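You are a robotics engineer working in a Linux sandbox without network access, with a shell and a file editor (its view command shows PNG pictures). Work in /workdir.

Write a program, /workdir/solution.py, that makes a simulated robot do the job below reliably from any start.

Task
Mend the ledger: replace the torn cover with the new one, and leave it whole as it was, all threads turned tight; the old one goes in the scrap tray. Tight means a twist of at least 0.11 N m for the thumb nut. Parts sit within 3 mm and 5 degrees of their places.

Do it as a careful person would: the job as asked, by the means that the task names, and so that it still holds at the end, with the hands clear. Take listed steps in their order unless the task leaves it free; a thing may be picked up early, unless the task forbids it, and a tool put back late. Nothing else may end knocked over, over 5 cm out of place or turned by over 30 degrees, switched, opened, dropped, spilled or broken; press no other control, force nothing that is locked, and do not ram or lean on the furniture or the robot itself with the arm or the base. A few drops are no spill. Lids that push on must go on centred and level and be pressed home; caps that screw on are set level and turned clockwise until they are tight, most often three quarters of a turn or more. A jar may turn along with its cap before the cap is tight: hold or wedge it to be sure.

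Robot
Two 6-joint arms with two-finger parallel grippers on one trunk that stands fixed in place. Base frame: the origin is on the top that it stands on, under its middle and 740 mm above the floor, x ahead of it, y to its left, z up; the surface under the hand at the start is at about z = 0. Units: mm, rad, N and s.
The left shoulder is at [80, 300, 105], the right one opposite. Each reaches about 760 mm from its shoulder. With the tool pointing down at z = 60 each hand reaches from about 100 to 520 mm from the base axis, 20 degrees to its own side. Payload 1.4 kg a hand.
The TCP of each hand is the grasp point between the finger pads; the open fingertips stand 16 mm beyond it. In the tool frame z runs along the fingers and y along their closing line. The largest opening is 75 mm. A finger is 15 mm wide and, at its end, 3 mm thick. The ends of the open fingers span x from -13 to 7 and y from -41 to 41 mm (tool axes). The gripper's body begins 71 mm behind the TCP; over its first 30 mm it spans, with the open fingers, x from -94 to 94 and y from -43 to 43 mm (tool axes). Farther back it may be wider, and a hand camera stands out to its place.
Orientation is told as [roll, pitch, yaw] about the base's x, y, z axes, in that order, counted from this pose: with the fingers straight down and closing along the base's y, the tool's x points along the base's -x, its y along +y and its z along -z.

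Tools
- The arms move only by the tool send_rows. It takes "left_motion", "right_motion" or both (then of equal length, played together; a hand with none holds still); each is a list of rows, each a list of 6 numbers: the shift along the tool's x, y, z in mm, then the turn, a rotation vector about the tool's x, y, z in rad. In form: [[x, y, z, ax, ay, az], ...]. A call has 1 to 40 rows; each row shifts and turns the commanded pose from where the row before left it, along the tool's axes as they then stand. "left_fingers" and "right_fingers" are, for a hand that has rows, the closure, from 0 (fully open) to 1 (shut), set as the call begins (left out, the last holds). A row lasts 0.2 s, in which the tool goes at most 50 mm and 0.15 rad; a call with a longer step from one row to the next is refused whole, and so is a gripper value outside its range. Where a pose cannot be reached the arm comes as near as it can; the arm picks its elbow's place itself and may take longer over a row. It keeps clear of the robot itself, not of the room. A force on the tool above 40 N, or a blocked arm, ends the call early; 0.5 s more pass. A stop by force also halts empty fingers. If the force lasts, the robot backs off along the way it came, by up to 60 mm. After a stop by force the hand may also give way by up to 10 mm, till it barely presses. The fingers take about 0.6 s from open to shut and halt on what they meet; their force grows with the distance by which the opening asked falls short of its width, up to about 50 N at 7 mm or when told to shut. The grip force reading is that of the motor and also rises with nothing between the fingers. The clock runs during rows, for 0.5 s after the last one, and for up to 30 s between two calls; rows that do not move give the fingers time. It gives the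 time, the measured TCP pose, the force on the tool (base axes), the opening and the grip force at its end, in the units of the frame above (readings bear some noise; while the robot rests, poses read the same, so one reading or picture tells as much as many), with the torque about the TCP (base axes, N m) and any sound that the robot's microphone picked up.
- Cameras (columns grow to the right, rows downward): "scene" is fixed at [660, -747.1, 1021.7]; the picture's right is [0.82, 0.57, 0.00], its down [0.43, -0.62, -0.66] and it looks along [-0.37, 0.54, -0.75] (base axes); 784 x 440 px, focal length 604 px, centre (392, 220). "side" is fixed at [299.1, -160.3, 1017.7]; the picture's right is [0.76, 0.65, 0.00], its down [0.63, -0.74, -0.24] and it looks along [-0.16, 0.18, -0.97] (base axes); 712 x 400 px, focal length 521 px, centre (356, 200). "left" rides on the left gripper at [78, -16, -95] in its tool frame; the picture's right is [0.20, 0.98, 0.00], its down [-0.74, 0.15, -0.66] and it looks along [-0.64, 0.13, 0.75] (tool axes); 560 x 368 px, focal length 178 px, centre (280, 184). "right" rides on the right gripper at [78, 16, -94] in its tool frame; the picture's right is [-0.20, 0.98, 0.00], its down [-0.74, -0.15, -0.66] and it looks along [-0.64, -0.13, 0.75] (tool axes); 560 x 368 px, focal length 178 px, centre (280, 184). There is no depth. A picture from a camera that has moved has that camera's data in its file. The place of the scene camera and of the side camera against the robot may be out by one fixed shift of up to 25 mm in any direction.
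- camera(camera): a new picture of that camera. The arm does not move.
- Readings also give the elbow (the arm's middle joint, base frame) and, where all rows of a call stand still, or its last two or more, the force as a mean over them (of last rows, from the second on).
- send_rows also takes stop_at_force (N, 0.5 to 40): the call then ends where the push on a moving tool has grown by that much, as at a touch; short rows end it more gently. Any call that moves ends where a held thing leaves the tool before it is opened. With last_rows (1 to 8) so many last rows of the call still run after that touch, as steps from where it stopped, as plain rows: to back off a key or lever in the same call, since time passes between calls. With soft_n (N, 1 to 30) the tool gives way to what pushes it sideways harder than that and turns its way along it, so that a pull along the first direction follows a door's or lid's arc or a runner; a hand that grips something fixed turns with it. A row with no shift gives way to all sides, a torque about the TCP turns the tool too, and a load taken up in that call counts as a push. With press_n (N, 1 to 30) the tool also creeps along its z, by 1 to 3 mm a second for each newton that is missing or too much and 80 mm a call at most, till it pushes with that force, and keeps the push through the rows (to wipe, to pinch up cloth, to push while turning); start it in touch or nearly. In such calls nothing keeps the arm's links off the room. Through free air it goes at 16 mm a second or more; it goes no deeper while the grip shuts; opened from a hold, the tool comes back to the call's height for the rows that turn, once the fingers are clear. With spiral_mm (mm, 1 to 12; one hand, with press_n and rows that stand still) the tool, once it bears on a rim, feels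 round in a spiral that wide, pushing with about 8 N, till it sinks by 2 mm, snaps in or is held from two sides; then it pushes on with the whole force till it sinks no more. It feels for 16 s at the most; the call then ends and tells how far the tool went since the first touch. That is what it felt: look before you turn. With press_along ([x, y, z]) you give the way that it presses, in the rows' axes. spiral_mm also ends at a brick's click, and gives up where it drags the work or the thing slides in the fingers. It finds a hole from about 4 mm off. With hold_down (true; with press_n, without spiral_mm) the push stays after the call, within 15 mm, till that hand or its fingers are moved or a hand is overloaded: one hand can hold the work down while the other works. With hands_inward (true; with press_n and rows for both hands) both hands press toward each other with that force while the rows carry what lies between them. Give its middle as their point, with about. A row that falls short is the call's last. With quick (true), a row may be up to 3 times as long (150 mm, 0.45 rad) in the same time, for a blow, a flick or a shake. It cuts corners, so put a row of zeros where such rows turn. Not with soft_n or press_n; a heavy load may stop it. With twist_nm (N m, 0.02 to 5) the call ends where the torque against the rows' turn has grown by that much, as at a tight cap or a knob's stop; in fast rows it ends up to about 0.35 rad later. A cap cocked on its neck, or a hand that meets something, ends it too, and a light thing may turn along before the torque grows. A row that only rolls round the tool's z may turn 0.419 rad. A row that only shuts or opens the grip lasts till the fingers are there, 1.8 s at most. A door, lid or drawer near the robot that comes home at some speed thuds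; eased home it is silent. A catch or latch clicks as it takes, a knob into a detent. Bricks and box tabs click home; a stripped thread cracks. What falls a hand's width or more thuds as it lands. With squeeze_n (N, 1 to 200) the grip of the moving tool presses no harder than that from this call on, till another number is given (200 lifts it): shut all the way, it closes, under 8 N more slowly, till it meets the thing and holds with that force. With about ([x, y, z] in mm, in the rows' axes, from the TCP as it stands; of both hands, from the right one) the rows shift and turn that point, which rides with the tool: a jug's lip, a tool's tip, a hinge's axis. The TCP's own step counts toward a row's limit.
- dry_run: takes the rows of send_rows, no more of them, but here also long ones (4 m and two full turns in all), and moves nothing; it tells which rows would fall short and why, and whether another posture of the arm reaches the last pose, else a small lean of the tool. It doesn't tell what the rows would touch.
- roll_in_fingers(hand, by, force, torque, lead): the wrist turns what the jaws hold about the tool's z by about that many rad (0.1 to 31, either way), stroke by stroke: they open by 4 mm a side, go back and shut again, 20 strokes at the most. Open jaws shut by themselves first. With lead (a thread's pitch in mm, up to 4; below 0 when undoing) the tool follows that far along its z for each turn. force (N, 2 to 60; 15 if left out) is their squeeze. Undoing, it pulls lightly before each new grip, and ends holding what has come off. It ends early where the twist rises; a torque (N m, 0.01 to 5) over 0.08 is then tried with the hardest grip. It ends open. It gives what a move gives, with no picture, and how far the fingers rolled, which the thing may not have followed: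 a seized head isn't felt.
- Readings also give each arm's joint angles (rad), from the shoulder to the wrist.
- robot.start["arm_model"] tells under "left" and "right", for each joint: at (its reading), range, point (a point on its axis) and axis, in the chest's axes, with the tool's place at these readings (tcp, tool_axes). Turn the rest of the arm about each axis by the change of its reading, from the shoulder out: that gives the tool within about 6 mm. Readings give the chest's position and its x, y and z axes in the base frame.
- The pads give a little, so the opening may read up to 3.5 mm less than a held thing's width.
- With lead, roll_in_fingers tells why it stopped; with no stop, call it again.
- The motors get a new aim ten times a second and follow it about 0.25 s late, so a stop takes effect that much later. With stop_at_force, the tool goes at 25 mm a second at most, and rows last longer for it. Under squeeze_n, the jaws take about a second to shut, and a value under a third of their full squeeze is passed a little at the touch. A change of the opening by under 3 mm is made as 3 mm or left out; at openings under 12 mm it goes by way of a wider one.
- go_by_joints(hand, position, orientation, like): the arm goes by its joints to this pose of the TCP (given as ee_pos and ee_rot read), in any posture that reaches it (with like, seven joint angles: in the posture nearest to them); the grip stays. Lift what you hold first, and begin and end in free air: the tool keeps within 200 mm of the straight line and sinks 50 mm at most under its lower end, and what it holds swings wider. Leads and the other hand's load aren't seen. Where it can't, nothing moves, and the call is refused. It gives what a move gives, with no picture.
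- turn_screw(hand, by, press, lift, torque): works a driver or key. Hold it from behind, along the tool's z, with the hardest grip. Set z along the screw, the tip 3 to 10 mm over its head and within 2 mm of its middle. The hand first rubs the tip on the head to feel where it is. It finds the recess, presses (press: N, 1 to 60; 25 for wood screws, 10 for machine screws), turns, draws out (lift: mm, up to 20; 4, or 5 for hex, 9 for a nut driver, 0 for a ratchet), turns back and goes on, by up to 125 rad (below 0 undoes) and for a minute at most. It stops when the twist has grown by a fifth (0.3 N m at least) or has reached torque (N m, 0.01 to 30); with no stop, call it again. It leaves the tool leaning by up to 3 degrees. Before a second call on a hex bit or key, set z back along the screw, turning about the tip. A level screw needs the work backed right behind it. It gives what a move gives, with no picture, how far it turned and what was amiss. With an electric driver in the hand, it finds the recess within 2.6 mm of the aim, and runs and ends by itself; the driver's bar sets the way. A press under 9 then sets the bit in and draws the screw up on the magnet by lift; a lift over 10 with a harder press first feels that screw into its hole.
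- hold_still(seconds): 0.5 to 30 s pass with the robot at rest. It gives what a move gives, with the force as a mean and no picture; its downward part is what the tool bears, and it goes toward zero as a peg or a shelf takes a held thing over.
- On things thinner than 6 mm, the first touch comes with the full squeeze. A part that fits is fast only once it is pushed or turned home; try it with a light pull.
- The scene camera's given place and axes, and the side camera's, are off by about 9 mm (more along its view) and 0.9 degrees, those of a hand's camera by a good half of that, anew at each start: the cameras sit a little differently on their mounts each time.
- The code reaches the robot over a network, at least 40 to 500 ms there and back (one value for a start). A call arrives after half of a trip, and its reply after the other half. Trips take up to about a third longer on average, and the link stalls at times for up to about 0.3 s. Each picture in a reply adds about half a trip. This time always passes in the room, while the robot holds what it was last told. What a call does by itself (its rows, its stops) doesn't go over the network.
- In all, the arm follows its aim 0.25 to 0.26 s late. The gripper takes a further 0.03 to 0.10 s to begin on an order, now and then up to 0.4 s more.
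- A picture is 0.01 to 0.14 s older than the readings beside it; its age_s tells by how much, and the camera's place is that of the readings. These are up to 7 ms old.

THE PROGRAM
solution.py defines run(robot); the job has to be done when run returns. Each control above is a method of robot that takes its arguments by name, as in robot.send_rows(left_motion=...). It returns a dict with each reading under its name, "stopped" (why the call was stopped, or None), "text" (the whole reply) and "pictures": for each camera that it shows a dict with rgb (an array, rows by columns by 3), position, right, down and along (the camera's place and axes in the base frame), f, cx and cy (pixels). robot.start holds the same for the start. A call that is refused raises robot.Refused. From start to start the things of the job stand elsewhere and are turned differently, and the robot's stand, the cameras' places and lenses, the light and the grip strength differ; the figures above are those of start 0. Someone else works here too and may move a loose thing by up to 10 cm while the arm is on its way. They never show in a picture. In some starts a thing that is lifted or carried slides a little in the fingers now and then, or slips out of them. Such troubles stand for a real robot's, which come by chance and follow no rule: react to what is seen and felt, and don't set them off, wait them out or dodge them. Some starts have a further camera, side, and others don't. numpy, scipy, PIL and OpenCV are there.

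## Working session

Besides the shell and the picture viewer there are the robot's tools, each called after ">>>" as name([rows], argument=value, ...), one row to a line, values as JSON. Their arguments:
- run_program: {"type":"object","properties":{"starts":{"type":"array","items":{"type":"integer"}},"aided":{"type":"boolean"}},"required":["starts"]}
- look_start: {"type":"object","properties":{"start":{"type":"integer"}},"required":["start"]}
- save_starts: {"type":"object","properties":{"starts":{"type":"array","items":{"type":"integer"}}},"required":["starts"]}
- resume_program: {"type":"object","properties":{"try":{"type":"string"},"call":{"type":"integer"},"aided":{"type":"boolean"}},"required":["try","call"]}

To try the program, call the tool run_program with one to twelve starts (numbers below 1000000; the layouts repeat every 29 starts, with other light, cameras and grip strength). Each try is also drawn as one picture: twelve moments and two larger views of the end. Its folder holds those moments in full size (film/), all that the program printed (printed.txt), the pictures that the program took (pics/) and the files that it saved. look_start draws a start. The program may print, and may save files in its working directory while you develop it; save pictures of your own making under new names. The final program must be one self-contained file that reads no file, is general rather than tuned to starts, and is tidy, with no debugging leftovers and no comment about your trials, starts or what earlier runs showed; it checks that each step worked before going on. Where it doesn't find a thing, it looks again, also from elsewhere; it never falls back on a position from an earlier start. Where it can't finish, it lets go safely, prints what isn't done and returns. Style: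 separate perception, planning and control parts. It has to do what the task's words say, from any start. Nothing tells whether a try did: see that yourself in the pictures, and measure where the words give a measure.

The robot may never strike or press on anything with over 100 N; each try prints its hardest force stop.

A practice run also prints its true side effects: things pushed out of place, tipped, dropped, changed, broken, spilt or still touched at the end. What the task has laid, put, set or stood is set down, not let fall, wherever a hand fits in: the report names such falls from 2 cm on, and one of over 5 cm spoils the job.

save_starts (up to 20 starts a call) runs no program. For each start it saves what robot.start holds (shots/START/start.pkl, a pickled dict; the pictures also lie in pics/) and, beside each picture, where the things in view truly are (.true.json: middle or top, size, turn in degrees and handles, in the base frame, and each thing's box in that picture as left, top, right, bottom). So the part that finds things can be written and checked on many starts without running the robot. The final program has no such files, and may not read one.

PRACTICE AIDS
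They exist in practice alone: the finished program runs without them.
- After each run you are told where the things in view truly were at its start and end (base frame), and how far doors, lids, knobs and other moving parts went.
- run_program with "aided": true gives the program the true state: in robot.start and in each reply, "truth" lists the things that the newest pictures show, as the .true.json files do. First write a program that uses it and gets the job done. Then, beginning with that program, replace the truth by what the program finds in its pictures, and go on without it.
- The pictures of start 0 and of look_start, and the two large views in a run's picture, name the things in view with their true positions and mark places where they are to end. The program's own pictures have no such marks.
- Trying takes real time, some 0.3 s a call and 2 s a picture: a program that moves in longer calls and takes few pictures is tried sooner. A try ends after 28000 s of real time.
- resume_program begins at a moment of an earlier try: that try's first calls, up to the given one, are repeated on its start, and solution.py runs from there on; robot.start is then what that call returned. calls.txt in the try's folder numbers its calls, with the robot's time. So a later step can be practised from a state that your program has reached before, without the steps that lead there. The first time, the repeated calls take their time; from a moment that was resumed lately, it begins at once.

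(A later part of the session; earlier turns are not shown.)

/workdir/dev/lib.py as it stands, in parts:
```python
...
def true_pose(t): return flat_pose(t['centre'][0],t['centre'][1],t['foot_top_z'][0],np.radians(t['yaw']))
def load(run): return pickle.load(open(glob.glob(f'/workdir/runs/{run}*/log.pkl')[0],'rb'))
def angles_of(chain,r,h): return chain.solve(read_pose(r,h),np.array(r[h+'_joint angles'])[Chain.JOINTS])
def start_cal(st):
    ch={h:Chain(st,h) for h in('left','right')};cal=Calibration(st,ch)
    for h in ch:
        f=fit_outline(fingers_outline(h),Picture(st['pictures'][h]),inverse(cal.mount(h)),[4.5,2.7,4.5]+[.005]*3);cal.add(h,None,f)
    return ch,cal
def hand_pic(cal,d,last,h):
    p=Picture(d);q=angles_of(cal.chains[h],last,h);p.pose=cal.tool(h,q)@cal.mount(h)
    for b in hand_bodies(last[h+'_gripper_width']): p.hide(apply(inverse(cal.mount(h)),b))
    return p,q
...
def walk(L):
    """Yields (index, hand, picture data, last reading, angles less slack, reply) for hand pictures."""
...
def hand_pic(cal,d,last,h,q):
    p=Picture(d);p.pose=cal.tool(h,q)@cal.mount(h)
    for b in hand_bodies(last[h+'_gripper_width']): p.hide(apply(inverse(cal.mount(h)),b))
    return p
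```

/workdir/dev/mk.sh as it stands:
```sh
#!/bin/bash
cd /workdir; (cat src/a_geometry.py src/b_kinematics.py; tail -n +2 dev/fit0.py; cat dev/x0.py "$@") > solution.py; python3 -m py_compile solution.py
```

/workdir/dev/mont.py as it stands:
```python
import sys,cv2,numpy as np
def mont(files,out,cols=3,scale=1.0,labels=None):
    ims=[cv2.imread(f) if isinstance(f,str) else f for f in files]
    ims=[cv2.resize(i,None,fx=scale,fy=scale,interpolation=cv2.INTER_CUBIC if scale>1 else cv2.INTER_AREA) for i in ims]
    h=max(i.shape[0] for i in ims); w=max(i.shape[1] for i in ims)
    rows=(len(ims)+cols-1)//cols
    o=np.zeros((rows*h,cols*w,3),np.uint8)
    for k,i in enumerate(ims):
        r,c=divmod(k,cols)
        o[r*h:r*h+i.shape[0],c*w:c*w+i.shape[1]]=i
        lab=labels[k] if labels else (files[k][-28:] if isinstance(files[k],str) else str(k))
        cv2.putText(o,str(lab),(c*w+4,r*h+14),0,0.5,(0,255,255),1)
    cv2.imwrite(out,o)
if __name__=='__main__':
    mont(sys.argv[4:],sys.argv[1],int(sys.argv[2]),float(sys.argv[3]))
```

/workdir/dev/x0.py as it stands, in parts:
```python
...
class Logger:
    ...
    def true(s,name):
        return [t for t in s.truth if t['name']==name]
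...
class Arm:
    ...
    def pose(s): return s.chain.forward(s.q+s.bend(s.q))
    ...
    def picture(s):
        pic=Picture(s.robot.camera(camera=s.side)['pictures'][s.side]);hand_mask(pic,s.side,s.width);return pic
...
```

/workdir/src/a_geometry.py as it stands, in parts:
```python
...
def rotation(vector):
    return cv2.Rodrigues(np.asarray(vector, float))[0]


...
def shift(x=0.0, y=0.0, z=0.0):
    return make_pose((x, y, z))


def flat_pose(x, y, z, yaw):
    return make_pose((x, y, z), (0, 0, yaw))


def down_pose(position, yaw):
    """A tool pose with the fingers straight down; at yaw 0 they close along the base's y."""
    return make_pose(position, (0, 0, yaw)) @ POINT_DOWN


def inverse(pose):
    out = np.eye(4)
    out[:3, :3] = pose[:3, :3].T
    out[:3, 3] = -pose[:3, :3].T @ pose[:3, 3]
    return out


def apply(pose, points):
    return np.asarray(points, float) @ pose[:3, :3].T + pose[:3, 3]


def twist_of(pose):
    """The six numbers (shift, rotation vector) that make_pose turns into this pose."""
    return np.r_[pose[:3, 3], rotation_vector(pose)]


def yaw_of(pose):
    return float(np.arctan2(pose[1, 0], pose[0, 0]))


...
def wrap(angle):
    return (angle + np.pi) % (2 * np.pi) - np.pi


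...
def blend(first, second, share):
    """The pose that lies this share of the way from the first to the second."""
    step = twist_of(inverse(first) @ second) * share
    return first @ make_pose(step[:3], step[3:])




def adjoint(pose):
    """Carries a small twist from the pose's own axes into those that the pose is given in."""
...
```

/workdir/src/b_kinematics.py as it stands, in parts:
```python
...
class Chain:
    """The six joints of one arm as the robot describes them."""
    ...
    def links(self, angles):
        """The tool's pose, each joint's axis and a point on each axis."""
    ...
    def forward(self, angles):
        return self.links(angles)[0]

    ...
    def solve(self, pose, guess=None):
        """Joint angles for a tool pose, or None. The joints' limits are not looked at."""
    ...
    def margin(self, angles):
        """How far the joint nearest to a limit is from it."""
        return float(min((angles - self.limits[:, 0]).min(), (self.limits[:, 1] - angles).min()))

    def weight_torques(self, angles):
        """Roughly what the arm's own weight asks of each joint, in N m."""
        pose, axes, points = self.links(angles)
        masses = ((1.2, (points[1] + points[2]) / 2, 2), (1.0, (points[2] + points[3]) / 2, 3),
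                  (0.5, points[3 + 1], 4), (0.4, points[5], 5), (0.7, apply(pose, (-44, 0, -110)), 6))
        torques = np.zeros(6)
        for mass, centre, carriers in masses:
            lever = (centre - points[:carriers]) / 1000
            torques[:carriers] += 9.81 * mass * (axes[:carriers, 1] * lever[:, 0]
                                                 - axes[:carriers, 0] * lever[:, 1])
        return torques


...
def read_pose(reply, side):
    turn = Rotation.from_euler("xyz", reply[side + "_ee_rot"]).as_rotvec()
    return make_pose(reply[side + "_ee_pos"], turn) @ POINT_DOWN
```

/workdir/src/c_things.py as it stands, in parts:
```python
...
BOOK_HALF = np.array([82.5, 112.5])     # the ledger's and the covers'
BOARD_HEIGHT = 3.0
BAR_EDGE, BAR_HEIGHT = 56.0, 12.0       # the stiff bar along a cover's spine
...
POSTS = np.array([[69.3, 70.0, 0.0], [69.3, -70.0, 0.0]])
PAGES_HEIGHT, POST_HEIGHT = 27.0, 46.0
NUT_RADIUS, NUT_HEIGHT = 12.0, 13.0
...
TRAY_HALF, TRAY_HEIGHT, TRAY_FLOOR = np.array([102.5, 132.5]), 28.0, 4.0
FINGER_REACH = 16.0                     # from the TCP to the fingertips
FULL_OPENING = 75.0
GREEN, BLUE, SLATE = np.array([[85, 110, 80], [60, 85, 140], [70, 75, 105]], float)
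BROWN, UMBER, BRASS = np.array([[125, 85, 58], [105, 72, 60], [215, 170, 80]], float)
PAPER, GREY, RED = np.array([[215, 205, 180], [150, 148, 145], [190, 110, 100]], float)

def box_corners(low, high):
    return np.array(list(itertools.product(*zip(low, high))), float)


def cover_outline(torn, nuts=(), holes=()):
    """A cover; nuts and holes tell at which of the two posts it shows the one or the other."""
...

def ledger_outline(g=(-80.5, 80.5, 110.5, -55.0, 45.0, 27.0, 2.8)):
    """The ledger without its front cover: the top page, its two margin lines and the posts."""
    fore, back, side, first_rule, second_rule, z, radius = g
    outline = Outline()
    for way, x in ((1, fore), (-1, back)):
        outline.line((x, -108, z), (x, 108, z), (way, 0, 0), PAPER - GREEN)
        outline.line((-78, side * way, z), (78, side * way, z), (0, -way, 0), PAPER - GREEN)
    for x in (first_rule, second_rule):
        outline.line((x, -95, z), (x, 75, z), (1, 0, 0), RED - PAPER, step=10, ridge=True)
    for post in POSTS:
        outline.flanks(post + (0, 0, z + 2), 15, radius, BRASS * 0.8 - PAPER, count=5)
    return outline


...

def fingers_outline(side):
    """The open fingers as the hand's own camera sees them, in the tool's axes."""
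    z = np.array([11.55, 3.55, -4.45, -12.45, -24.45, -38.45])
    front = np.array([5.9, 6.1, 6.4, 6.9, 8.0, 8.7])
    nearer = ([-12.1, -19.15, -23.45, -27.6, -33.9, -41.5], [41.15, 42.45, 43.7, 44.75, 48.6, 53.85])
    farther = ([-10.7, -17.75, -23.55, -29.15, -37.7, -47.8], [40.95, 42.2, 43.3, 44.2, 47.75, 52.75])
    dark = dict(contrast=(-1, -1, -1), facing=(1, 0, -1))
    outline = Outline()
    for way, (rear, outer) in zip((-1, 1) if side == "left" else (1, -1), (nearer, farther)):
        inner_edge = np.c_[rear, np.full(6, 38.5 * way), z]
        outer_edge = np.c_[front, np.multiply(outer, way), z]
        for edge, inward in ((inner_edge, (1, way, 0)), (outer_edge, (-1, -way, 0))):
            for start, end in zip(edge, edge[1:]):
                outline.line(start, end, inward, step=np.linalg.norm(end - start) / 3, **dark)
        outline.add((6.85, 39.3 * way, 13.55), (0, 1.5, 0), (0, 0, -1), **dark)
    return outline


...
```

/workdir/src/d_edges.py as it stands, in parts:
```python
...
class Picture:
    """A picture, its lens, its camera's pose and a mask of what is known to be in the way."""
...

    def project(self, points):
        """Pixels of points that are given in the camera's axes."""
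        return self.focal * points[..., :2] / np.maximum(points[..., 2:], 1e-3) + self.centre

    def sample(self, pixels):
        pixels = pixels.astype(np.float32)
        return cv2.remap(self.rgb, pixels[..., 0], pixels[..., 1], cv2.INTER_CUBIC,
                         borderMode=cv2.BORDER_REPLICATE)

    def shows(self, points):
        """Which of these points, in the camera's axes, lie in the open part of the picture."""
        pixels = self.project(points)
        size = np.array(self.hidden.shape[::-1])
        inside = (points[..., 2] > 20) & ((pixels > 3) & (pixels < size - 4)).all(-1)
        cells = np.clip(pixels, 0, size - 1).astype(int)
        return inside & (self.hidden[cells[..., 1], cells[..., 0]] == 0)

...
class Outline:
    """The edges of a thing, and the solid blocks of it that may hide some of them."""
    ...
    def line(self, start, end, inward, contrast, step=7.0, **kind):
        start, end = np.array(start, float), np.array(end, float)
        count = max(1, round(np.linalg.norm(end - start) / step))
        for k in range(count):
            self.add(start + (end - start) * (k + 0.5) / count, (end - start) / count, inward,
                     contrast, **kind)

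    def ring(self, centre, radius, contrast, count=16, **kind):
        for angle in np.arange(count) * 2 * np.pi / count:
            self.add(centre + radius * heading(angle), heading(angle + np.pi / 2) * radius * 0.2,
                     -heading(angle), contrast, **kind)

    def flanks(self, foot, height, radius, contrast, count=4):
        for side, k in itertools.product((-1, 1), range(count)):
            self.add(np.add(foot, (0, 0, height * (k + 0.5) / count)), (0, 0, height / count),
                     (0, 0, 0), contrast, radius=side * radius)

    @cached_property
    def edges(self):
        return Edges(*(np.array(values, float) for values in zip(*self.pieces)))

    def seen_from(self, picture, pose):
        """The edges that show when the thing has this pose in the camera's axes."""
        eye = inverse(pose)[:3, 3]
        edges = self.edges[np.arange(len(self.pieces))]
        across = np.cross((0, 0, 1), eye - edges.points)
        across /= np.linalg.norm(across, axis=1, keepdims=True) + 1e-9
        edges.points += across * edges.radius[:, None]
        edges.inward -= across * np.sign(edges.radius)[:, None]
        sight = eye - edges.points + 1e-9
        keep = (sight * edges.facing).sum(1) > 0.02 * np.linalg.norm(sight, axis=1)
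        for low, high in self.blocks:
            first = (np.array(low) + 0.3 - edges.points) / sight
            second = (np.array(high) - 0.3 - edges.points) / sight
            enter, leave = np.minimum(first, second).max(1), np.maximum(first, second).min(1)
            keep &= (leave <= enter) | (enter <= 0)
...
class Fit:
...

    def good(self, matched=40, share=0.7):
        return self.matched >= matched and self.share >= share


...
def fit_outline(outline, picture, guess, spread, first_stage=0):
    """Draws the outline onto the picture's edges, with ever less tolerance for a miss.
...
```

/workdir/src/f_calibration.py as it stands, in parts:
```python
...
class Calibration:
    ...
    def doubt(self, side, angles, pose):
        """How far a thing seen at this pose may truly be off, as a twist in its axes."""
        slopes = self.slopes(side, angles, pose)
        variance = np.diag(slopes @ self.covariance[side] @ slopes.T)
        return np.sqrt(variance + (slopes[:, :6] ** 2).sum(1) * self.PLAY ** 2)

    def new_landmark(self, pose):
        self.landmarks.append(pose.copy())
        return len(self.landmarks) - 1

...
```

View /workdir/view/m.png

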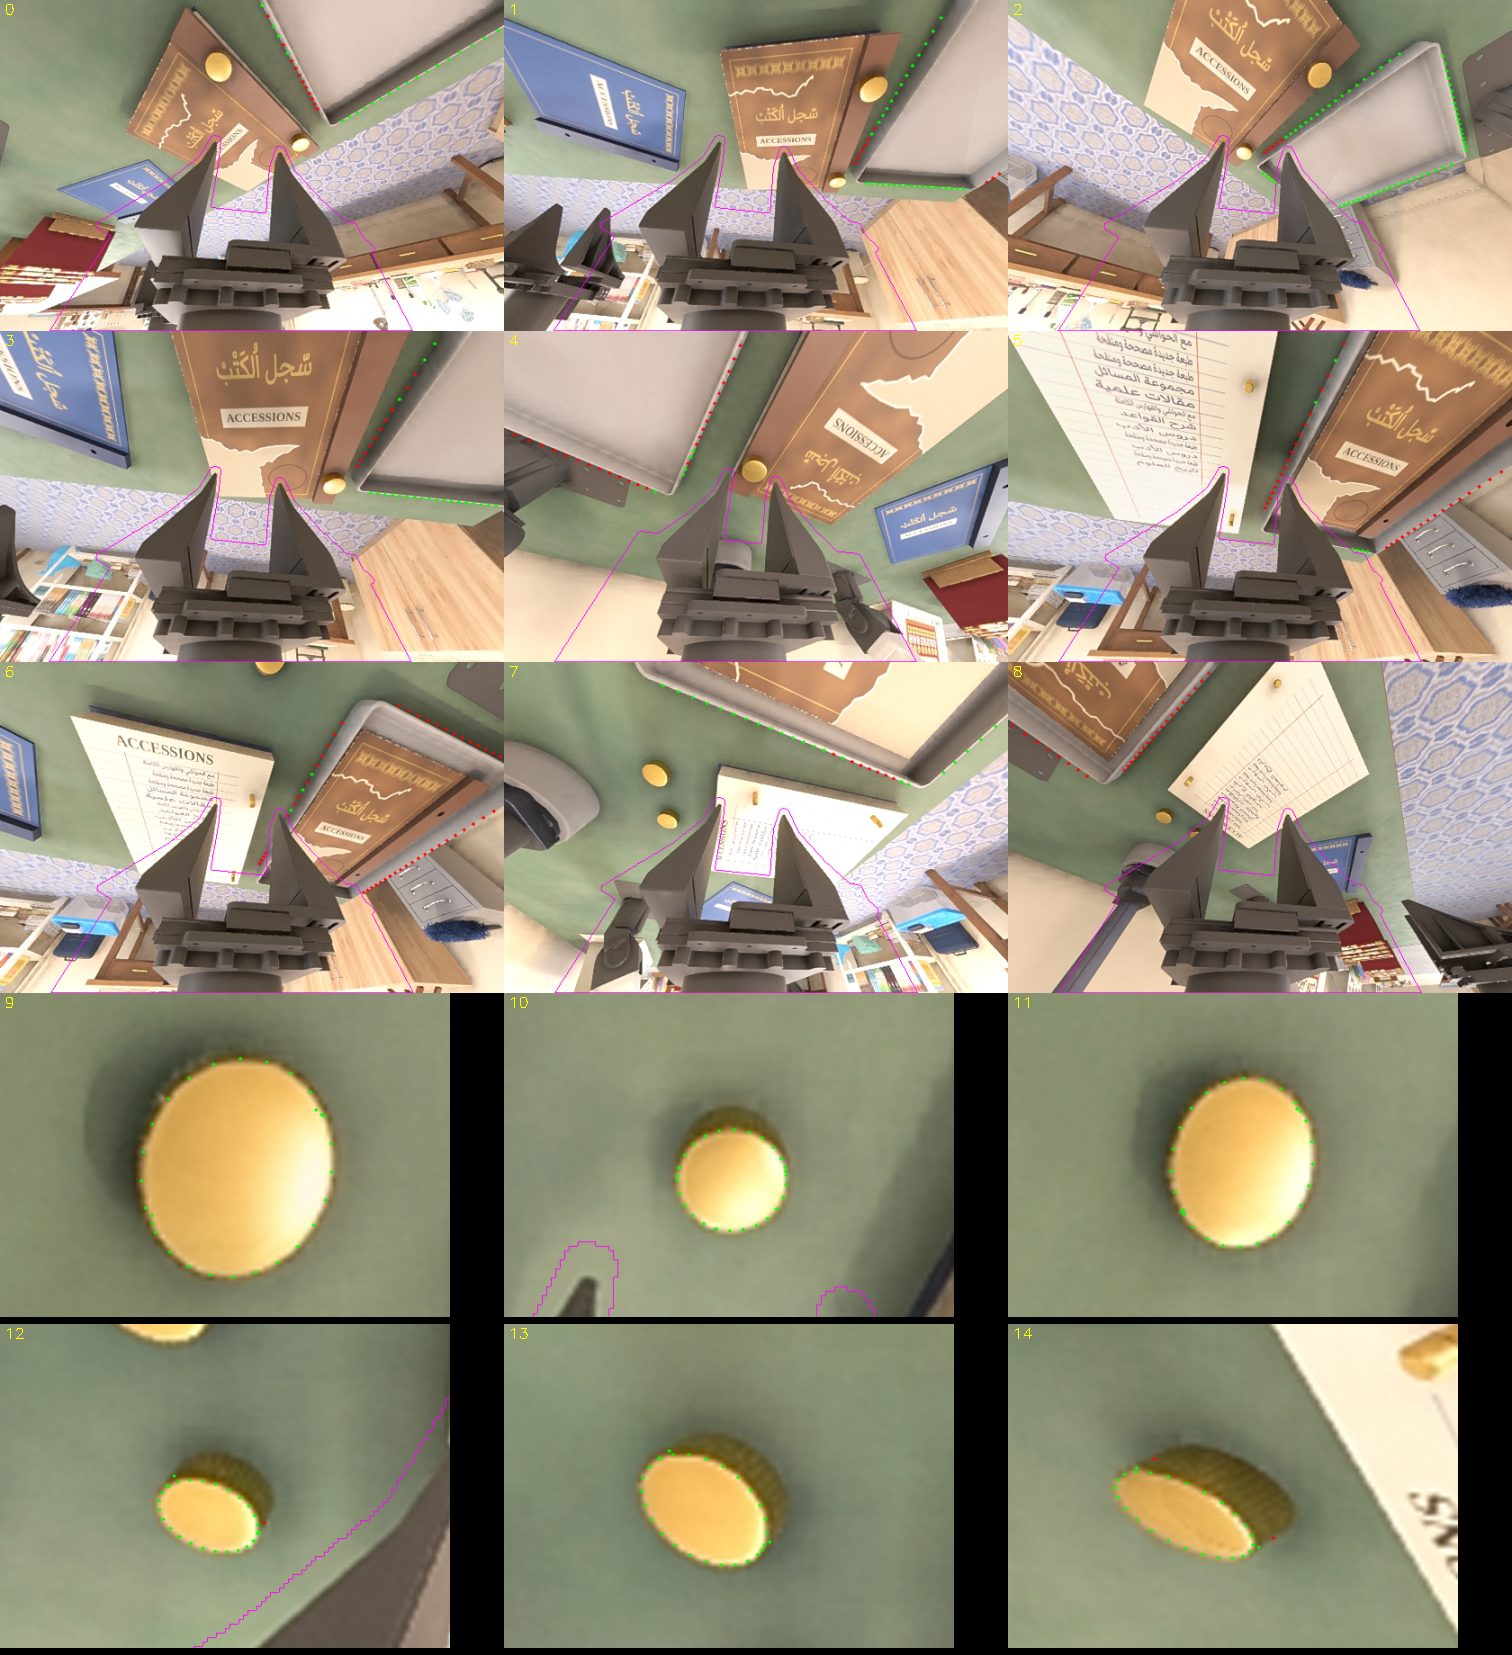

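```bash
cd /workdir; python3 - <<'EOF'
import re
s=open('src/c_things.py').read()
a=s.index('def ledger_outline');b=s.index('def fingers_outline')
s=s[:a]+'''def ledger_outline():
    """The ledger without its front cover: the top page and the posts."""
    fore, back, side, z = -79.9, 81.3, 108.8, PAGES_HEIGHT
    outline = Outline()
    for way, x in ((1, fore), (-1, back)):
        outline.line((x, 2 - side, z), (x, side - 2, z), (way, 0, 0), PAPER - GREEN)
        outline.line((fore + 2, side * way, z), (back - 2, side * way, z), (0, -way, 0), PAPER - GREEN)
    for post in POSTS:
        outline.flanks(post + (0, 0, z + 2), 15, 2.65, BRASS * 0.8 - PAPER, count=5)
    return outline


def nut_outline():
    outline = Outline()
    outline.ring((0, 0, NUT_HEIGHT - 0.7), NUT_RADIUS - 0.1, BRASS - GREEN, count=24)
    return outline


def tray_outline():
    (x, y), z = TRAY_HALF, TRAY_HEIGHT
    outline = Outline()
    for way in (1, -1):
        outline.line((x * way, 12 - y, z), (x * way, y - 12, z), (-way, 0, 0), GREY - GREEN, step=8)
        outline.line((12 - x, y * way, z), (x - 12, y * way, z), (0, -way, 0), GREY - GREEN, step=8)
    return outline


'''+s[b:]
open('src/c_things.py','w').write(s)
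EOF
cd dev; cat > t8.py <<'EOF'
from lib import *
from shape import tune
P,O,W=pickle.load(open('p010.pkl','rb'))
def pic(i):
    p=Picture.__new__(Picture);p.__dict__=P[i][0];return p
T=W@true_pose([t for t in P[2][1] if t['name']=='scrap tray'][0]);o=tray_outline()
for i in P:
    p=pic(i);X=inverse(p.pose)@T
    if len(o.seen_from(p,X).points)>25:
        f=fit_outline(o,p,X,[5,5,1,.005,.005,.03]);print(i,f.matched,round(f.share,2),twist_of(inverse(X)@f.pose)[[0,1,5]],end=' | ')
# colours in hand pictures
def lc(c): 
    l=np.log(np.asarray(c,float)+8);return np.array([l[0]-l[1],l[2]-l[1],l.mean()])
def med(p,pts):
    X=apply(inverse(p.pose),pts);ok=p.shows(X)
    if ok.sum()<len(pts)*.3: return None
    return np.median(p.sample(p.project(X[ok])[None])[0],0)
def grid(x0,x1,y0,y1,z): return np.array([(x,y,z) for x in np.linspace(x0,x1,12) for y in np.linspace(y0,y1,12)])
S={};print()
for s in range(40):
    T=json.load(open(f'../shots/{s}/pics/000_scene.true.json'))['things'];st=pickle.load(open(f'../shots/{s}/start.pkl','rb'))
    g=lambda n:true_pose([t for t in T if t['name']==n][0])
    for cam in('left','right'):
        p=Picture(st['pictures'][cam]);C=p.rgb[:150].reshape(-1,3)
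        C=C[(C[:,1]>C[:,0]*1.03)&(C[:,1]>C[:,2]*1.05)];ref=np.median(C,0);S.setdefault('table',[]).append(lc(ref))
        for n,pts in(('new',apply(g('new cover'),grid(-60,40,-80,80,3))),('torn',apply(g('torn cover'),grid(-40,40,-60,80,3))),('tray',apply(g('scrap tray'),grid(-70,70,-100,100,4)))):
            c=med(p,pts)
            if c is not None: S.setdefault(n,[]).append(lc(c)-lc(ref))
for n,v in S.items(): v=np.array(v);print(n,len(v),*np.percentile(v,[0,5,25,50,75,95,100],axis=0).T)
for i in(121,125,129,95,135):
    p=pic(i);print(i,'page',lc(med(p,apply(O,grid(-70,75,-100,100,0)))) if i>120 else '',[lc(c) for t in P[i][1] if t['name']=='thumb nut' for c in[med(p,apply(W@true_pose(t),grid(-7,7,-7,7,13)))] if c is not None])
EOF
python3 t8.py
```

```text
2 41 1.0 [-2.07 -2.23 -0.  ] | 4 45 0.96 [ 1.38 25.01 -0.01] | 6 84 1.0 [-0.59 -1.85 -0.01] | 8 40 1.0 [ 0.49 -2.16 -0.01] | 18 39 1.0 [-0.47 -1.98 -0.  ] | 26 34 0.97 [ 0.51 -2.26 -0.01] | 33 32 0.89 [-1.41 -0.9   0.01] | 40 34 0.94 [-0.48 -2.16 -0.01] | 47 36 0.92 [-0.21 -1.16 -0.01] | 50 26 1.0 [-0.02 -1.83 -0.01] | 55 21 0.66 [ 2.34 -4.44 -0.04] | 58 47 1.0 [-0.18 -2.14 -0.01] | 66 45 1.0 [-0.48  4.35 -0.01] | 73 44 0.98 [-0.26  3.92 -0.01] | 80 43 0.98 [ 0.17  2.59 -0.01] | 87 61 0.88 [-1.17 -1.14 -0.01] | 98 51 0.94 [ 0.26 26.81 -0.  ] | 103 37 1.0 [ 0.06 -3.32  0.  ] | 110 53 0.95 [-0.08 27.3  -0.01] | 112 24 0.44 [ 0.1 -9.7 -0. ] | 115 33 1.0 [-1.63 -1.37 -0.01] | 119 55 1.0 [-0.58 -1.66 -0.01] | 121 51 0.96 [ 7.59 -6.11 -0.01] | 123 45 1.0 [ 5.3  -6.39 -0.01] | 125 44 0.96 [ 7.48 -6.16 -0.01] | 127 54 0.93 [ 4.18 -1.18 -0.01] | 129 37 1.0 [-0.21 -0.65 -0.01] | 131 28 1.0 [ 0.18 -0.88 -0.  ] | 135 33 0.97 [-0.89 -3.42 -0.01] | 
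table 80 [-0.23 -0.19 -0.15 -0.13 -0.11 -0.09 -0.05] [-0.29 -0.27 -0.24 -0.21 -0.2  -0.16 -0.11] [4.18 4.5  4.71 4.82 4.91 5.04 5.22]
tray 31 [0.15 0.15 0.16 0.16 0.17 0.18 0.19] [0.13 0.13 0.15 0.16 0.17 0.2  0.22] [0.05 0.08 0.18 0.25 0.39 0.55 0.67]
new 27 [-0.14 -0.13 -0.12 -0.12 -0.11 -0.1  -0.09] [0.6  0.61 0.63 0.66 0.66 0.68 0.68] [-0.27 -0.27 -0.22 -0.18 -0.16 -0.11 -0.1 ]
121 page [ 0.02 -0.08  5.53] []
125 page [ 0.03 -0.08  5.5 ] []
129 page [ 0.   -0.    5.57] [array([ 0.23, -0.69,  5.19]), array([ 0.29, -0.76,  5.11])]
95 page  [array([ 0.13, -0.55,  5.3 ]), array([ 0.27, -0.71,  5.15])]
135 page [ 0.09 -0.15  5.46] [array([ 0.33, -0.81,  4.73])]
```

```bash
cd /workdir/dev; python3 - <<'EOF'
from lib import *
L=load('010');M=None;E=[]
for i,h,d,last,q,r in walk(L):
    m=inverse(read_pose(last,h))@Picture(d).pose
    if M is None: M=m;print({k:v for k,v in d.items() if k!='rgb'},r.keys())
    E.append(twist_of(m@inverse(M))*[1,1,1,57,57,57])
E=np.array(E);print(E.std(0),np.abs(E).max(0))
ch=Chain(L[0][2],'left')
for r,z in((80,100),(120,20),(120,80),(160,165),(200,165),(240,165),(240,80),(320,80),(400,80),(420,80),(400,20),(460,20)):
    q=ch.solve(down_pose((60+r,300,z),0));print(r,z,q,round(ch.margin(q),2),ch.links(q)[2][2])
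print(L[0][2].keys())
EOF
grep -h -i -E "fell short|fall short|cannot|could not" /workdir/runs/*/printed.txt | head -5; sed -n 1,12p /workdir/runs/010_start4/calls.txt; ls /workdir/runs/010_start4 /workdir/runs; grep -l -i "someone" -r /workdir/runs --include=*.txt | head
```

```text
{'position': array([193.1, 115. , 215.7]), 'right': array([0.6 , 0.8 , 0.03]), 'down': array([ 0.51, -0.4 ,  0.76]), 'along': array([ 0.62, -0.44, -0.65]), 'f': 177.6, 'cx': 280.0, 'cy': 184.0, 'age_s': 0.024} dict_keys(['stopped', 'text', 'taken', 'truth', 'pictures'])
[0.46 0.36 0.18 0.04 0.05 0.05] [0.91 1.01 0.49 0.12 0.1  0.19]
80 100 [-0.   -0.59  2.34  1.4   1.57 -0.  ] 0.14 [-67.72 299.89 323.66]
120 20 [-0.   -0.35  2.54  0.95  1.57 -0.  ] 0.52 [-10.71 299.92 352.81]
120 80 [-0.   -0.42  2.33  1.23  1.57 -0.  ] 0.31 [-26.94 299.92 346.24]
160 165 [-0.   -0.25  1.88  1.51  1.57 -0.  ] 0.03 [ 15.67 299.93 360.93]
200 165 [-0.   -0.1   1.76  1.48  1.57 -0.  ] 0.06 [ 54.56 299.94 367.68]
240 165 [-0.    0.05  1.61  1.48  1.57 -0.  ] 0.06 [ 94.43 299.95 368.53]
240 80 [-0.    0.06  1.94  1.14  1.57 -0.  ] 0.4 [ 96.35 299.95 368.42]
320 80 [-0.    0.36  1.57  1.21  1.57 -0.  ] 0.33 [173.7  299.96 351.77]
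400 80 [-0.    0.71  1.04  1.39  1.57 -0.  ] 0.15 [252.19 299.96 305.13]
420 80 [-0.    0.83  0.84  1.48  1.57 -0.  ] 0.06 [274.41 299.96 283.64]
400 20 [-0.    0.73  1.25  1.16  1.57 -0.  ] 0.37 [255.27 299.96 302.44]
460 20 [-0.    1.09  0.59  1.46  1.57 -0.  ] 0.08 [313.86 299.97 227.63]
dict_keys(['stopped', 'text', 'time', 'left_ee_pos', 'left_ee_rot', 'left_contact_force', 'left_moment', 'left_gripper_width', 'left_grasp_force', 'left_joint angles', 'left_elbow', 'right_ee_pos', 'right_ee_rot', 'right_contact_force', 'right_moment', 'right_gripper_width', 'right_grasp_force', 'right_joint angles', 'right_elbow', 'chest position', 'chest axes', 'truth', 'pictures', 'arm_model'])
1 3.4 s send_rows
2 3.5 s camera
3 6.9 s send_rows
4 6.9 s camera
5 9.6 s send_rows
6 9.6 s camera
7 12.7 s send_rows
8 12.8 s camera
9 15.8 s send_rows
10 15.8 s camera
11 18.7 s send_rows
12 18.7 s camera
/workdir/runs:
003_start0
004_start0
004_start12
004_start4
005_start1
005_start12
005_start4
006_start1
006_start4
007_start4
008_start4
009_start4
010_start4

/workdir/runs/010_start4:
calls.txt
film
film.png
log.pkl
pics
printed.txt
solution.py
```

```bash
cd /workdir/dev; cat > t9.py <<'EOF'
from lib import *
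for run in('005_start1','005_start4','005_start12'):
  L=load(run);st=L[0][2]
  for mode in(0,1):
    ch,cal=start_cal(st);M={h:inverse(read_pose(st,h))@Picture(st['pictures'][h]).pose for h in ch};mark={};R=[];D=[]
    for i,h,d,last,q,r in walk(L):
        q0=angles_of(ch[h],last,h);q1=ch[h].solve(Picture(d).pose@inverse(M[h]),q0);D.append(np.r_[(ch[h].forward(q1)-ch[h].forward(q0))[:3,3],np.degrees(q1-q0)])
        if mode: q=q+q1-q0
        p=hand_pic(cal,d,last,h,q);name='torn cover' if h=='left' else 'new cover'
        t=[t for t in r['truth'] if t['name']==name]
        if not t: continue
        o=cover_outline(True,(0,1)) if h=='left' else cover_outline(False,(),(0,1));O=cal.landmarks[mark[h]] if h in mark else true_pose(t[0])
        dd=cal.doubt(h,q,O);f=max([fit_outline(o,p,inverse(p.pose)@O@shift(x,y),dd*2+np.r_[4,4,0,0,0,.02]) for x,y in([(0,0)] if h in mark else itertools.product((0,-15,15),repeat=2))],key=lambda f:f.matched*f.share)
        if not f.good(): continue
        if h not in mark: mark[h]=cal.new_landmark(O)
        if f.matched>80 and len(cal.sightings)>14: R.append(twist_of(inverse(cal.landmarks[mark[h]])@p.pose@f.free_pose))
        cal.add(h,q,f,mark[h])
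    R=np.array(R);print(run,mode,len(R),np.sqrt((R**2).mean(0))*[1,1,1,57,57,57],np.median(np.abs(R),0)*[1,1,1,57,57,57])
  print(np.array(D).std(0),np.array(D).mean(0))
EOF
python3 t9.py
```

```text
005_start1 0 33 [0.62 1.97 1.29 0.49 0.2  0.41] [0.43 0.37 0.4  0.12 0.11 0.05]
005_start1 1 33 [0.57 2.01 1.28 0.49 0.2  0.39] [0.31 0.31 0.38 0.1  0.11 0.04]
[0.41 0.49 0.18 0.09 0.17 0.21 0.12 0.06 0.09] [-0.1   0.4  -0.07  0.01 -0.04  0.07 -0.02  0.04  0.05]
005_start4 0 30 [1.82 1.56 1.14 0.31 0.55 0.15] [0.34 0.29 0.25 0.07 0.11 0.06]
005_start4 1 30 [1.74 1.64 1.25 0.29 0.54 0.15] [0.32 0.36 0.19 0.07 0.1  0.04]
[0.36 0.58 0.19 0.11 0.14 0.21 0.11 0.06 0.11] [ 0.21 -0.33 -0.35  0.    0.05  0.02 -0.08 -0.01  0.  ]
005_start12 0 32 [3.02 2.23 1.64 0.92 0.67 0.42] [0.54 0.34 0.35 0.1  0.11 0.06]
005_start12 1 32 [3.25 2.31 1.53 0.93 0.67 0.39] [0.41 0.33 0.31 0.09 0.12 0.05]
[0.38 0.84 0.16 0.12 0.12 0.17 0.08 0.06 0.13] [-0.1   0.38  0.11 -0.   -0.01 -0.02  0.06  0.02 -0.08]
```

```bash
cd /workdir; python3 - <<'EOF'
s=open('src/b_kinematics.py').read()
s=s.replace("points[3 + 1], 4)","points[4], 4)")
open('src/b_kinematics.py','w').write(s)
s=open('src/a_geometry.py').read()
s=s.replace("step[3:])\n\n\n\n\ndef adjoint","step[3:])\n\n\ndef adjoint")
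s=s.replace('''def yaw_of(pose):''','''def flattened(pose, z):
    return flat_pose(pose[0, 3], pose[1, 3], z, yaw_of(pose))


def distance(first, second):
    return float(np.linalg.norm(first[:3, 3] - second[:3, 3]))


def yaw_of(pose):''')
open('src/a_geometry.py','w').write(s)
s=open('src/c_things.py').read()
s=s.replace("FINGER_REACH = 16.0 ","FINGER_REACH = 15.0 ")
s=s.replace('''def box_corners(low, high):''','''@dataclass(eq=False)
class Thing:
    """A thing of the job: how it is told in a picture, its solid parts, and where it is."""
    name: str
    outline: "Outline"
    tint: str                   # the colour of its face
    half: np.ndarray            # half the size of its face
    face: float                 # the height of its face
    solids: list                # boxes, each as its lowest and highest corner
    least_edges: int            # a sighting has to match so many
    level: float = 0.0          # the height of what it lies on
    pose: np.ndarray = None     # None while it is not found, is covered or is in a hand
    landmark: int = None


def make_cover(torn):
    x, y = BOOK_HALF
    solids = [((-x, -y, 0), (x, y, BOARD_HEIGHT)), ((BAR_EDGE, -y, 0), (x, y, BAR_HEIGHT))]
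    if torn:
        return Thing("torn cover", cover_outline(True, nuts=(0, 1)), "brown", BOOK_HALF, BOARD_HEIGHT,
                     solids, 40, PAGES_HEIGHT)
    return Thing("new cover", cover_outline(False, holes=(0, 1)), "blue", BOOK_HALF, BOARD_HEIGHT,
                 solids, 40)


def make_ledger():
    x, y = BOOK_HALF
    posts = [(post - (4, 4, 0), post + (4, 4, POST_HEIGHT)) for post in POSTS]
    return Thing("ledger", ledger_outline(), "white", BOOK_HALF - 3, PAGES_HEIGHT,
                 [((-x, -y, 0), (x, y, PAGES_HEIGHT))] + posts, 30)


def make_nut():
    r = NUT_RADIUS
    return Thing("thumb nut", nut_outline(), "brass", np.array([r - 2, r - 2]), NUT_HEIGHT,
                 [((-r, -r, 0), (r, r, NUT_HEIGHT))], 10)


def make_tray():
    (x, y), wall, z = TRAY_HALF, 4.0, TRAY_HEIGHT
    solids = [((-x, -y, 0), (x, y, TRAY_FLOOR)), ((-x, -y, 0), (wall - x, y, z)),
              ((x - wall, -y, 0), (x, y, z)), ((-x, -y, 0), (x, wall - y, z)),
              ((-x, y - wall, 0), (x, y, z))]
    return Thing("scrap tray", tray_outline(), "grey", TRAY_HALF, z / 2, solids, 60)


def box_corners(low, high):''')
open('src/c_things.py','w').write(s)
s=open('src/d_edges.py').read()
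s=s.replace('''    def project(self, points):''','''    @cached_property
    def chroma(self):
        """The logarithms of red and of blue over green, less the cast that shows on the table."""
        light = np.log(cv2.blur(self.rgb, (2, 2)) + 8)
        chroma = light[..., [0, 2]] - light[..., [1]]
        table = chroma[np.linalg.norm(chroma - TINTS["green"][0], axis=2) < 0.13]
        if len(table) > 2000:
            chroma -= np.median(table, axis=0) - TINTS["green"][0]
        return chroma

    def project(self, points):''')
s=s.replace('''    def good(self, matched=40, share=0.7):
        return self.matched >= matched and self.share >= share
''','''    def good(self, least_edges):
        """Whether enough edges were found, and in enough directions to fix the thing's place."""
        firm = np.linalg.eigvalsh(self.weight[:2, :2])[0] > 2
        return self.matched >= least_edges and self.share >= 0.7 and firm

    @property
    def merit(self):
        return self.matched * self.share ** 2
''')
open('src/d_edges.py','w').write(s)
s=open('src/c_things.py').read()
s=s.replace('''

@dataclass(eq=False)''','''
# Each tint's chroma, and how far a pixel may differ: in hue, or, for the greys, in chroma.
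TINTS = {"green": ((-0.13, -0.22), 0.5), "blue": ((-0.25, 0.43), 0.35), "brown": ((0.34, -0.36), 0.3),
         "brass": ((0.24, -0.68), 0.22), "grey": ((0.04, -0.05), 0.09), "white": ((0.03, -0.07), 0.12)}


@dataclass(eq=False)''')
open('src/c_things.py','w').write(s)
EOF
cat > src/e_search.py <<'EOF'


# =====================================================================================
# Perception, second part: colours on a plan of the table
# =====================================================================================

class Plan:
    """A grid over all of the table that the arms can work on; rows go with x, columns with y."""

    LOW, HIGH = np.array([-40.0, -660.0]), np.array([640.0, 660.0])

    def __init__(self, cell):
        self.cell = cell
        axes = [np.arange(low, high, cell) for low, high in zip(self.LOW, self.HIGH)]
        self.places = np.stack(np.meshgrid(*axes, indexing="ij"), -1)
        self.shape = self.places.shape[:2]

    def cells(self, points):
        cells = np.round((np.asarray(points)[..., :2] - self.LOW) / self.cell).astype(int)
        return tuple(np.moveaxis(np.clip(cells, 0, np.array(self.shape) - 1), -1, 0))

    def footprint(self, corners):
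        mask = np.zeros(self.shape, np.uint8)
        cells = ((corners[:, :2] - self.LOW) / self.cell)[:, ::-1]
        cv2.fillConvexPoly(mask, cv2.convexHull(np.round(cells * 16).astype(np.int32)), 1, shift=4)
        return mask > 0

    def tinted(self, picture, z, tints):
        """For each tint, the cells that show it if what the picture shows lies at height z."""
        points = np.concatenate([self.places, np.full((*self.shape, 1), z)], -1)
        seen = apply(inverse(picture.pose), points)
        steep = np.linalg.norm(seen, axis=-1) < 3.2 * (picture.pose[2, 3] - z)
        pixels = picture.project(seen).astype(np.float32)
        chroma = cv2.remap(picture.chroma, pixels[..., 0], pixels[..., 1], cv2.INTER_LINEAR)
        shown = picture.shows(seen) & steep
        return [(shown & has_tint(chroma, tint)).astype(np.float32) for tint in tints]


def has_tint(chroma, tint):
    wanted, leeway = TINTS[tint]
    if tint in ("grey", "white"):
        return np.linalg.norm(chroma - wanted, axis=-1) < leeway
    ratio = (chroma[..., 0] + 1j * chroma[..., 1]) / complex(*wanted)
    return (np.abs(np.angle(ratio)) < leeway) & (np.abs(ratio) > 0.6)


def rough_places(picture, thing, level, count=2):
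    """Poses at which a patch of the thing's colour and size stands out from the table."""
    is_round = thing.half[0] == thing.half[1]
    plan = Plan(2.5 if is_round else 6.0)
    own, table = plan.tinted(picture, level + thing.face, (thing.tint, "green"))
    reach = int(np.linalg.norm(thing.half) / plan.cell) + 6
    offsets = np.moveaxis(np.mgrid[-reach:reach + 1, -reach:reach + 1], 0, -1) * plan.cell
    yaws = np.radians([0] if is_round else range(0, 180, 9))
    scores = []
    for yaw in yaws:
        beyond = (np.abs(offsets @ rotation((0, 0, yaw))[:2, :2]) - thing.half).max(-1) / plan.cell
        inside, around = beyond <= 0, (beyond > 1) & (beyond <= 4)
        inside, around = (inside / inside.sum(), around / around.sum())
        scores.append(cv2.filter2D(own, -1, inside - around, borderType=cv2.BORDER_CONSTANT)
                      + cv2.filter2D(table, -1, around / 3 - inside, borderType=cv2.BORDER_CONSTANT))
    best, best_yaw = np.max(scores, axis=0), yaws[np.argmax(scores, axis=0)]
    poses = []
    for _ in range(count):
        cell = np.unravel_index(best.argmax(), best.shape)
        if best[cell] < (0.55 if is_round else 0.25):
            break
        poses.append(flat_pose(*plan.places[cell], level, best_yaw[cell]))
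        best[np.linalg.norm(plan.places - plan.places[cell], axis=-1) < 1.2 * thing.half[0] + 8] = 0
    return poses


class Terrain:
    """Heights on the table. What is neither bare table nor a known thing counts as tall."""

    TALL = 125.0

    def __init__(self, plan, table, things):
        self.plan = plan
        hull = plan.footprint(plan.places[table])
        tall = ndimage.binary_opening(hull & ~table, iterations=3)
        self.heights = np.where(ndimage.binary_dilation(tall, iterations=2), self.TALL, 0.0)
        for thing in things:
            for solid in thing.solids:
                corners = apply(thing.pose, box_corners(*solid))
                cells = plan.footprint(corners)
                self.heights[cells] = np.maximum(self.heights[cells], corners[:, 2].max())
        self.room = ndimage.distance_transform_edt(hull & (self.heights == 0)) * plan.cell
        self.padded = ndimage.grey_dilation(self.heights, size=(5, 5))

    def headroom(self, points):
        """How far the lowest of these points is over what stands under or close beside it."""
        return float((points[..., 2] - self.padded[self.plan.cells(points)]).min())

    def elbow_room(self, points):
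        """How far these points are from anything that is not bare table."""
        return float(self.room[self.plan.cells(points)].min())
EOF
cd dev; cat > t10.py <<'EOF'
from lib import *
things=[make_cover(True),make_cover(False),make_tray()];n=0;E={}
t0=time.time()
for s in range(40):
    T=json.load(open(f'../shots/{s}/pics/000_scene.true.json'))['things'];st=pickle.load(open(f'../shots/{s}/start.pkl','rb'))
    for cam in('scene','side'):
        p=Picture(st['pictures'][cam])
        for th in things:
            O=true_pose([t for t in T if t['name']==th.name][0]);c=rough_places(p,th,th.level)
            e=[(distance(O,X),abs(np.degrees(wrap(2*(yaw_of(X)-yaw_of(O))))/2),k) for k,X in enumerate(c)]
            E.setdefault(th.name,[]).append(min(e) if e else (999,0,0))
            if not e or min(e)[0]>50 or min(e)[2]: print(s,cam,th.name,np.array(e).round().tolist())
print(time.time()-t0)
for k,v in E.items(): print(k,np.percentile(np.array(v)[:,:2],[50,90],axis=0).T)
EOF
python3 t10.py
```

```text
10 scene scrap tray [[718.0, 9.0, 0.0], [10.0, 0.0, 1.0]]
11 scene torn cover [[71.0, 5.0, 0.0], [565.0, 68.0, 1.0]]
11 scene scrap tray [[344.0, 9.0, 0.0], [42.0, 0.0, 1.0]]
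31 scene scrap tray [[52.0, 90.0, 0.0], [809.0, 81.0, 1.0]]
17.104168176651
torn cover [[12.04 26.74]
 [ 2.    4.  ]]
new cover [[13.19 23.01]
 [ 2.    4.  ]]
scrap tray [[14.21 31.22]
 [ 0.    0.  ]]
```

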